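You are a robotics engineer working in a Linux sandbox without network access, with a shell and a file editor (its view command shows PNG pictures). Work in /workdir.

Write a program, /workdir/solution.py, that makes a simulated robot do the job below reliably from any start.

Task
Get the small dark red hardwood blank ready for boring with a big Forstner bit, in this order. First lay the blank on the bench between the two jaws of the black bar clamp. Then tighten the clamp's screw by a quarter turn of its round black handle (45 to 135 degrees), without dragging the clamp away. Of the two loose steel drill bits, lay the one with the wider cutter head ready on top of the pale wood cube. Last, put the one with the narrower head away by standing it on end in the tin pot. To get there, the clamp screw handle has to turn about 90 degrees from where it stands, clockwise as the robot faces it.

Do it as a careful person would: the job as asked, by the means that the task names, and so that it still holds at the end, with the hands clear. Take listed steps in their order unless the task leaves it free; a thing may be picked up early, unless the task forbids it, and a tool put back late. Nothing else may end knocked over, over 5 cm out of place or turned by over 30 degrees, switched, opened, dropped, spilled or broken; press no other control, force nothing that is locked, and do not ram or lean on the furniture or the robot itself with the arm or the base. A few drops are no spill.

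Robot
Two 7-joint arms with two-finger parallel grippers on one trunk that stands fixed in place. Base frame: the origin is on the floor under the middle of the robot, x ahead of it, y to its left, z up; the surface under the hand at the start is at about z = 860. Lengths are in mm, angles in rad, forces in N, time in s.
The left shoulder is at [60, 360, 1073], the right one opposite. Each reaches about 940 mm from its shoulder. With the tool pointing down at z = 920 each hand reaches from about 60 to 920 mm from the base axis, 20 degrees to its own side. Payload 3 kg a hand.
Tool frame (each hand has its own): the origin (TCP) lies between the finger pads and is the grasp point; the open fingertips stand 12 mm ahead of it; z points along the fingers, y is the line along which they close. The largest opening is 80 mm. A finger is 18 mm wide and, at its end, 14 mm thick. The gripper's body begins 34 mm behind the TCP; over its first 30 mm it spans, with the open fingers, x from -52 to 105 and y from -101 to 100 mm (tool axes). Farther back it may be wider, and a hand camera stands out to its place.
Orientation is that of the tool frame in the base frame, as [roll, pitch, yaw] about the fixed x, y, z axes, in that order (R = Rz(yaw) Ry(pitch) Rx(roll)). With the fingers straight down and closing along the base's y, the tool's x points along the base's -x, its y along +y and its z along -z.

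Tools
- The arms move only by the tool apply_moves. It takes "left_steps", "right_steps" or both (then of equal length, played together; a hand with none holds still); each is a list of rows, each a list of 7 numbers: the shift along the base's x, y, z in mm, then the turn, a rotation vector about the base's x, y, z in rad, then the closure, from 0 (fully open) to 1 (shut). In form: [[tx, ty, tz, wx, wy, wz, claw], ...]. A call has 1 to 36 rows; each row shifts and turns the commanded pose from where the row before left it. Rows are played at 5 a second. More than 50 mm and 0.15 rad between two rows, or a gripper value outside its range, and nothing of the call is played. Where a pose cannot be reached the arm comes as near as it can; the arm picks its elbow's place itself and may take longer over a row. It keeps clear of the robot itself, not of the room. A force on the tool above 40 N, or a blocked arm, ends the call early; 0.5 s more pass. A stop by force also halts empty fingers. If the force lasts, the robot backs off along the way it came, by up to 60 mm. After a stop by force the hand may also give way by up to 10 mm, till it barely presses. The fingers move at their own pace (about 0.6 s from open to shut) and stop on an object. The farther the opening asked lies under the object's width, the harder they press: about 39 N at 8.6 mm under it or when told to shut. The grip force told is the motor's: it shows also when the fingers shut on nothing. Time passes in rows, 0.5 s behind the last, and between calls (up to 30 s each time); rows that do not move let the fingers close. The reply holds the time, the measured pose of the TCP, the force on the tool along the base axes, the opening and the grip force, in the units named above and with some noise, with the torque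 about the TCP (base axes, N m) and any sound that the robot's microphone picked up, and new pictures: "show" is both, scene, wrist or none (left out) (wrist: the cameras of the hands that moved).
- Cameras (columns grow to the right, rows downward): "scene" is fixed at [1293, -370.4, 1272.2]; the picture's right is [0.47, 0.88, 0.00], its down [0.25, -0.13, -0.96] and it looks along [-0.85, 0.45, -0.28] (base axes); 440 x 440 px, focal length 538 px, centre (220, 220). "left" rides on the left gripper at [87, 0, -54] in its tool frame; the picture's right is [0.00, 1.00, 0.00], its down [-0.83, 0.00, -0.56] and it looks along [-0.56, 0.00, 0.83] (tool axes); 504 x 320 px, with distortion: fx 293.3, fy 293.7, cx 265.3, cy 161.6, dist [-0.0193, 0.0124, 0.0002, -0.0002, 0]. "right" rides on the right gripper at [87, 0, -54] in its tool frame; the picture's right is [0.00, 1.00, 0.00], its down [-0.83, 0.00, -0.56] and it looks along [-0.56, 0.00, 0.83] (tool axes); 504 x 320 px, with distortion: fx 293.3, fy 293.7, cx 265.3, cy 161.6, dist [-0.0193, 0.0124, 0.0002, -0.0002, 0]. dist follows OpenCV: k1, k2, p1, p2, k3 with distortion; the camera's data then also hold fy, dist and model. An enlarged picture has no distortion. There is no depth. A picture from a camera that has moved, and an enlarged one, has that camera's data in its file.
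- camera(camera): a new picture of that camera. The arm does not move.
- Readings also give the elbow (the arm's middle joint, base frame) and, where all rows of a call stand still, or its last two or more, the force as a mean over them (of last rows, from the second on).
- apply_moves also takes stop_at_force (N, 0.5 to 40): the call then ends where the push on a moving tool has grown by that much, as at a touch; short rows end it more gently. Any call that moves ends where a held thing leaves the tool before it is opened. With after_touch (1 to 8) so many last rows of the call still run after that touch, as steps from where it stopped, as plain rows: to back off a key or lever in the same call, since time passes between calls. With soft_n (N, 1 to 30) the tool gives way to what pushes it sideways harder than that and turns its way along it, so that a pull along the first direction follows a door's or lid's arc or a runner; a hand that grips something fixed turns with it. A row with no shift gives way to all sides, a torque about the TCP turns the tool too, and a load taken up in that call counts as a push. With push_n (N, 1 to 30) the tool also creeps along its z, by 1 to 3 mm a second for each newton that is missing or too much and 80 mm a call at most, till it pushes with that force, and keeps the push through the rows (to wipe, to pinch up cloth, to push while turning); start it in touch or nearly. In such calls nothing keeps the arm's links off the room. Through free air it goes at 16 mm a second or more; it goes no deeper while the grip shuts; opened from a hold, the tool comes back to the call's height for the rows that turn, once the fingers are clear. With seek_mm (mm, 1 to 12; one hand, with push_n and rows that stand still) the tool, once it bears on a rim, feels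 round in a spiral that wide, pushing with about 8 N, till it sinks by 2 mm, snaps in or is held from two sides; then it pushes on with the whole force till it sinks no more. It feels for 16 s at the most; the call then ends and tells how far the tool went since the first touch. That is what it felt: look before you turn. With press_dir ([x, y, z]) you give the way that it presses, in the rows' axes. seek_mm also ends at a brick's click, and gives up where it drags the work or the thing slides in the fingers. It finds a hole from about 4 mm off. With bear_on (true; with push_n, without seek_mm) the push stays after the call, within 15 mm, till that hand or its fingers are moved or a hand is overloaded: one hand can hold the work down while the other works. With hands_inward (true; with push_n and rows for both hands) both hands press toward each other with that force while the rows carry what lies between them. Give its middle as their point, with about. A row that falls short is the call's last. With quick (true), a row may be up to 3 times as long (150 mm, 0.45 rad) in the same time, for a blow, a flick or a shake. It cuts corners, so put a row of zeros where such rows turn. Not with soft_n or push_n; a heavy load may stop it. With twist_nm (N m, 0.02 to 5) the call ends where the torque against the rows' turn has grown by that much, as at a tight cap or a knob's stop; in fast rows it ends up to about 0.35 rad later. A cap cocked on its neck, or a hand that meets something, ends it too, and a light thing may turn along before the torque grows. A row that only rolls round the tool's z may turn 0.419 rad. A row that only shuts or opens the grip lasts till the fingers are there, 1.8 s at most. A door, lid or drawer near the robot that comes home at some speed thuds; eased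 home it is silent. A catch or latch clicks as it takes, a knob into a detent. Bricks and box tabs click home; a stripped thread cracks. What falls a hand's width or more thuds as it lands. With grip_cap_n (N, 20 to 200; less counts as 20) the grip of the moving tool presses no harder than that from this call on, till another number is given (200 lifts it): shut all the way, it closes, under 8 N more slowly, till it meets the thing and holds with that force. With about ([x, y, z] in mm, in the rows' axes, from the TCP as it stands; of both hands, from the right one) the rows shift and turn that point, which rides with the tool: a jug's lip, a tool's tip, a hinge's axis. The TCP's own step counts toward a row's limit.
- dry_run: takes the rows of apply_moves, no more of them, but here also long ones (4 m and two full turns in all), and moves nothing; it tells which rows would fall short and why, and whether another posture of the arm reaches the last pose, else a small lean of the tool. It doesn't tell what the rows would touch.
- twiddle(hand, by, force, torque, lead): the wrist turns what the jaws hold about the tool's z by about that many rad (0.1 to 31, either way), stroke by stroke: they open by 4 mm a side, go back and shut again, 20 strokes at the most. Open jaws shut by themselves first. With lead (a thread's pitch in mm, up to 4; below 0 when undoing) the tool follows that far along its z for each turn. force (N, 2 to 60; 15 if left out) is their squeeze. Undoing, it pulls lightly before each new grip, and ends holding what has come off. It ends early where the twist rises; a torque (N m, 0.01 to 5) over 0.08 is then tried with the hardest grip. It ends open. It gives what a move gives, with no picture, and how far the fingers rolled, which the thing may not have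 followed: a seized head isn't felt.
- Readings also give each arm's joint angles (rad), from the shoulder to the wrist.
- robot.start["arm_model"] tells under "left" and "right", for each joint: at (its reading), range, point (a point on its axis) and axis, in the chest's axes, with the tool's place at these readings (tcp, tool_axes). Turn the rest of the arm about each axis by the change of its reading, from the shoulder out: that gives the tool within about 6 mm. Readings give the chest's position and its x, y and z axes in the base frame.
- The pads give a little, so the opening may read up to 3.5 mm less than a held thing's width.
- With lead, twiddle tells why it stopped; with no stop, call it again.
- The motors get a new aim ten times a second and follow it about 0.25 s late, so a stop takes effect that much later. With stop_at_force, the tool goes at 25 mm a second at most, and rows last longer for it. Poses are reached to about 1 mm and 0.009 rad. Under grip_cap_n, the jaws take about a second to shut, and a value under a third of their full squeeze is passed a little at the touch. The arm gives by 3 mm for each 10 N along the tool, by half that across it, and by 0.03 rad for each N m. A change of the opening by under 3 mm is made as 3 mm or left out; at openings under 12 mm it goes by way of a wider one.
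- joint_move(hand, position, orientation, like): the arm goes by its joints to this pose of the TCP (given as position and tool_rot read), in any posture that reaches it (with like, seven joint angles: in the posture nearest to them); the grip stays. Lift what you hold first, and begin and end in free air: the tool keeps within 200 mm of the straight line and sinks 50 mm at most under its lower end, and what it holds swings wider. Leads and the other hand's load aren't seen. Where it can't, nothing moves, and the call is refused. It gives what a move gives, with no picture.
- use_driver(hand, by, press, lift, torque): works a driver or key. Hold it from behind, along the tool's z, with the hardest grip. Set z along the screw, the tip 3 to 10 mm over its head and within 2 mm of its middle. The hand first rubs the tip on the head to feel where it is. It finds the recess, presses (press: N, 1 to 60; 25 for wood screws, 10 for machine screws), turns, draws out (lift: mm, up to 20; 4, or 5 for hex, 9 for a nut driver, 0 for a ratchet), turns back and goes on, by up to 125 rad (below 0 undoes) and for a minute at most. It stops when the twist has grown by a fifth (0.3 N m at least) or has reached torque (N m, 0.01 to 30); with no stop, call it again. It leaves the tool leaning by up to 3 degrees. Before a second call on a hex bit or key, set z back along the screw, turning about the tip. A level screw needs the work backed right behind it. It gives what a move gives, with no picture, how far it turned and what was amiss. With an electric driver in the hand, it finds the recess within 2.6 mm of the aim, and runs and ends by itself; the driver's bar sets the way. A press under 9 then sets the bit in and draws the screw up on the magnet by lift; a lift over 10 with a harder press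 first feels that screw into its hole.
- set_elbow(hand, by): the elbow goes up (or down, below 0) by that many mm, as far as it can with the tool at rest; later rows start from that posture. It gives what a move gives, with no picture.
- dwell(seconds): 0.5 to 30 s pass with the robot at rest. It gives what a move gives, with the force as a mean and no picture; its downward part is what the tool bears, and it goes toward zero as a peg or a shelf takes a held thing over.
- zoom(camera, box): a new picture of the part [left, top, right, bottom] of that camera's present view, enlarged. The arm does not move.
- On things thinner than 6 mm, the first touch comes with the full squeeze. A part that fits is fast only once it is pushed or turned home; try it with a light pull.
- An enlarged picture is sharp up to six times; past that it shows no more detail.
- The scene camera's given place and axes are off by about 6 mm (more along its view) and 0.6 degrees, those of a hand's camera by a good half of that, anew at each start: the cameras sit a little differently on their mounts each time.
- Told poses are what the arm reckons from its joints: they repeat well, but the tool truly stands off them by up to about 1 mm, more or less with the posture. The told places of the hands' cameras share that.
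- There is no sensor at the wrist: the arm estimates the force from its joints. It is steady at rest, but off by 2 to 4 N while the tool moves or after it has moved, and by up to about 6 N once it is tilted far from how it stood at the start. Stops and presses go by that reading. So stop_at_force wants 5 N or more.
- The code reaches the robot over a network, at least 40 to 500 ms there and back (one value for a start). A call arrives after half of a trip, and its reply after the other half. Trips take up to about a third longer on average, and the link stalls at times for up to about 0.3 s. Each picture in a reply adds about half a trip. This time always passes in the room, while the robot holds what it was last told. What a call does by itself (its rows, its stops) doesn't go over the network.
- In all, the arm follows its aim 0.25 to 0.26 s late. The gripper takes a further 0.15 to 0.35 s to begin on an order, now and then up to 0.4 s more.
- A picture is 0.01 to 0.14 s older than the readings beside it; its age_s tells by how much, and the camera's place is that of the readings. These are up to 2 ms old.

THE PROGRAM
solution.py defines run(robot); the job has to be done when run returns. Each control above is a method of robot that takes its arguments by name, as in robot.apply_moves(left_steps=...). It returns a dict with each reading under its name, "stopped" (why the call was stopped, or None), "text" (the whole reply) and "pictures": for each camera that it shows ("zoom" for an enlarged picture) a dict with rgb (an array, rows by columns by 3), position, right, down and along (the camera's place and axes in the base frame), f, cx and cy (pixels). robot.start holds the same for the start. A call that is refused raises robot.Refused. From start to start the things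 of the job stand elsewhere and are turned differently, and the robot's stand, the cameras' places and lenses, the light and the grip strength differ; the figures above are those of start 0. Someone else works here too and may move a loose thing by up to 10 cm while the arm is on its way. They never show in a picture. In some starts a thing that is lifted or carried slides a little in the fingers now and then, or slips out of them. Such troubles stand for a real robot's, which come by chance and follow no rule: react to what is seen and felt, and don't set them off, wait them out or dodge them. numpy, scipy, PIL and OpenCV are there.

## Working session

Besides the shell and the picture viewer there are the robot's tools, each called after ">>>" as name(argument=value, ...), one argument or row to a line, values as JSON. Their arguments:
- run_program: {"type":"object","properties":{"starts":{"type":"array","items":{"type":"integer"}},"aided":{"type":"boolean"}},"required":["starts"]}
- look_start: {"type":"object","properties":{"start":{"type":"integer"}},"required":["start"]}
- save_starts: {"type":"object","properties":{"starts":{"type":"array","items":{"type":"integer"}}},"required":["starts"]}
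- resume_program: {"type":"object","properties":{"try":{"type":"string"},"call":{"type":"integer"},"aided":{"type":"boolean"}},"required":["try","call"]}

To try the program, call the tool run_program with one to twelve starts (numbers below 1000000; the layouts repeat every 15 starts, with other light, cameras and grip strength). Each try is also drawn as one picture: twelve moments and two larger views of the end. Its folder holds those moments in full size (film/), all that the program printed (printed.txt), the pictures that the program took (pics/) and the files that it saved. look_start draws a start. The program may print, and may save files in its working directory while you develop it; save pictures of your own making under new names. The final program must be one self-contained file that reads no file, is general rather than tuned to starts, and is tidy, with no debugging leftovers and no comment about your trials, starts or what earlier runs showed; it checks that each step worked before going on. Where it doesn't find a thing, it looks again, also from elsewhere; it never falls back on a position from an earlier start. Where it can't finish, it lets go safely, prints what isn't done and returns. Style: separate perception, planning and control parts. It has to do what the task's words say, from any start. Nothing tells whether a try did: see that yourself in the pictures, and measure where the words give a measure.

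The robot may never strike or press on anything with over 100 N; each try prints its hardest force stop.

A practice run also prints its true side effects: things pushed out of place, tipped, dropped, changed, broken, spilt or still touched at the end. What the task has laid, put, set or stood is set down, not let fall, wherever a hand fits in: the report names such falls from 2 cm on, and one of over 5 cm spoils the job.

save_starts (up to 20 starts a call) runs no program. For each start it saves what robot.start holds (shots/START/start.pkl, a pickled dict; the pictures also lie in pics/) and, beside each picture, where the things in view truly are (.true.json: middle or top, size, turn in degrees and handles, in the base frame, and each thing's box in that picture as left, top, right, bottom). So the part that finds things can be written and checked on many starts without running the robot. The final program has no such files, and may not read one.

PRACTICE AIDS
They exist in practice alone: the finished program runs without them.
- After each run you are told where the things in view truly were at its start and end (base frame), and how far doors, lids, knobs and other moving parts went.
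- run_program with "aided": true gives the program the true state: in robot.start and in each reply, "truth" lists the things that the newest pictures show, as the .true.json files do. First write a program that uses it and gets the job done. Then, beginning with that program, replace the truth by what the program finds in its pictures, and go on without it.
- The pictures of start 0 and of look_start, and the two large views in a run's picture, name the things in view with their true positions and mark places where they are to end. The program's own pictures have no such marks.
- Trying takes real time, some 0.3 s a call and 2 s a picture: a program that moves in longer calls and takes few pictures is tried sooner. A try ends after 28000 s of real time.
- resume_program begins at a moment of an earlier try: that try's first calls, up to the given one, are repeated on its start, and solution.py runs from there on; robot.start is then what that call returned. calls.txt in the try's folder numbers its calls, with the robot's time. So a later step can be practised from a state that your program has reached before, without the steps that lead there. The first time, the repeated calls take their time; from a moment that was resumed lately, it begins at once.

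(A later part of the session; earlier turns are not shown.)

View /tmp/a.png

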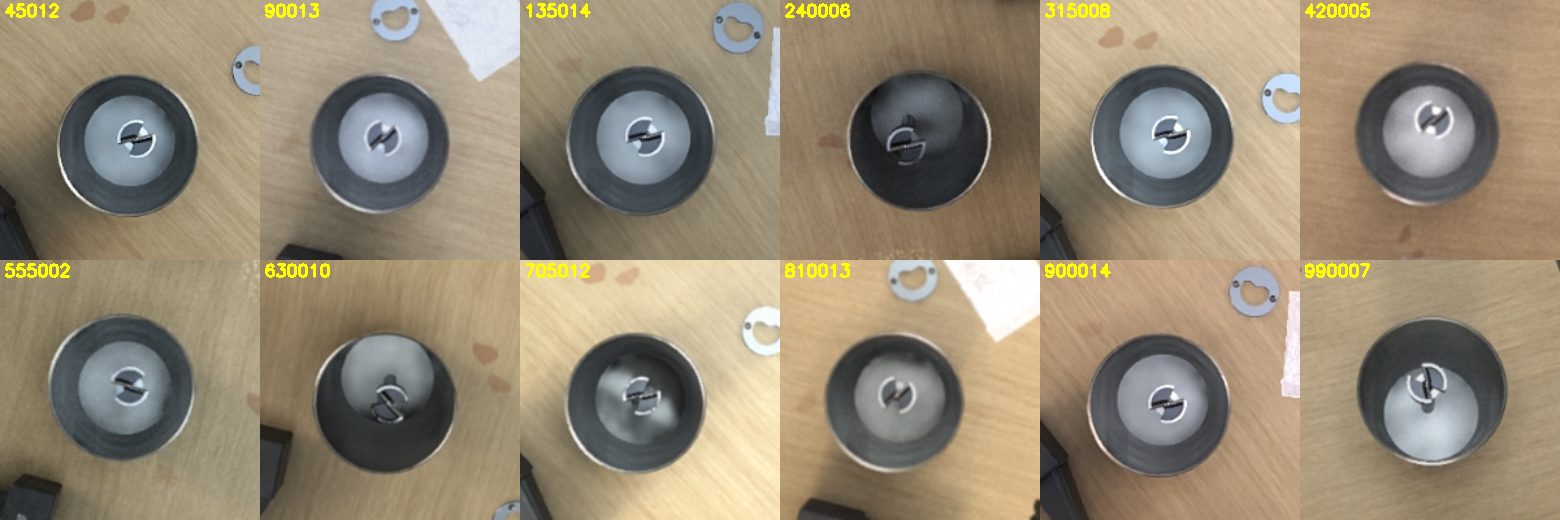

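View /workdir/runs/019_start990007/film.png

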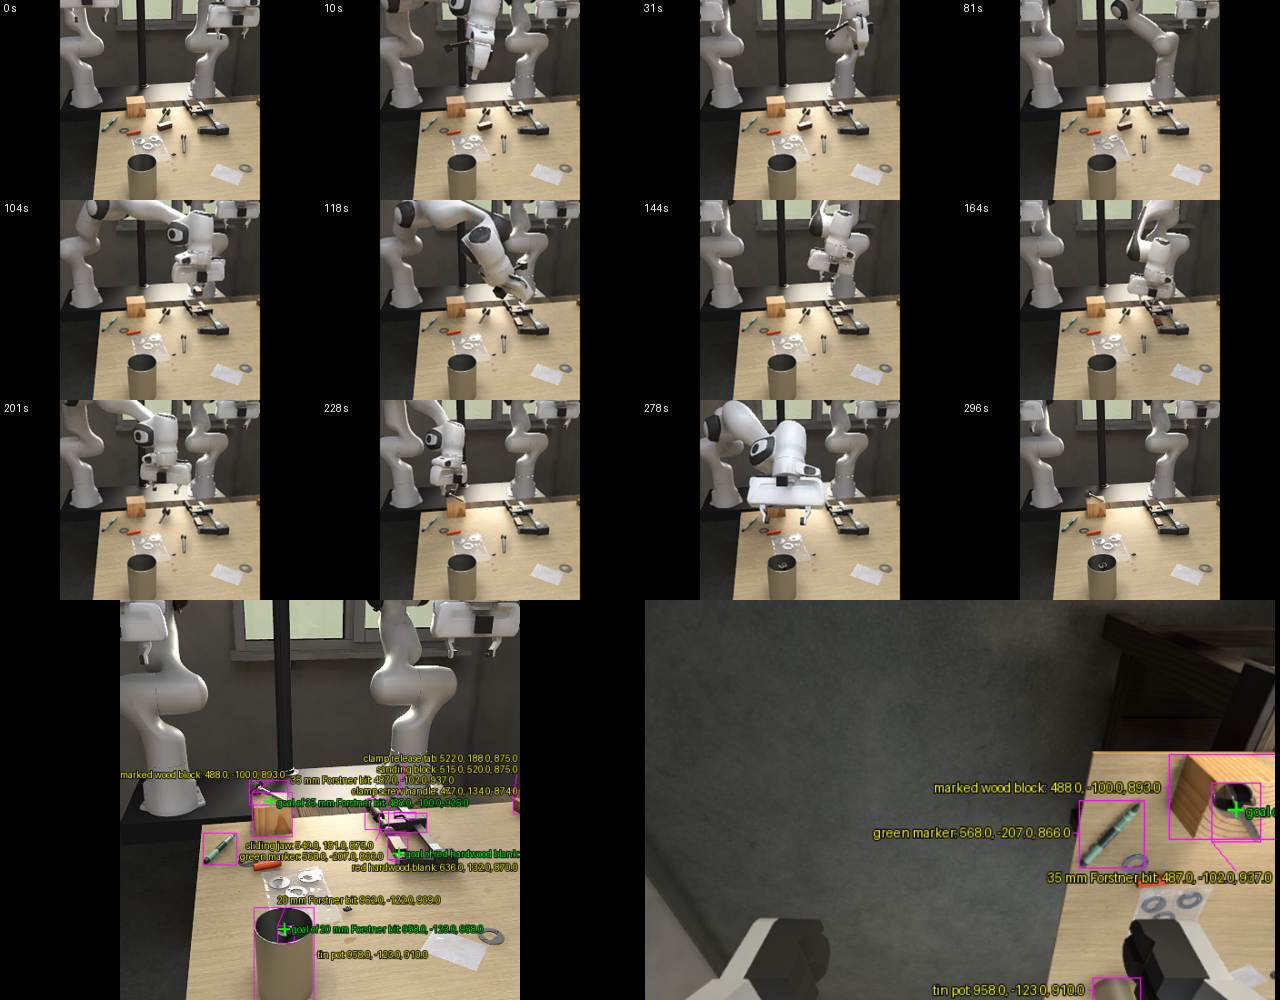

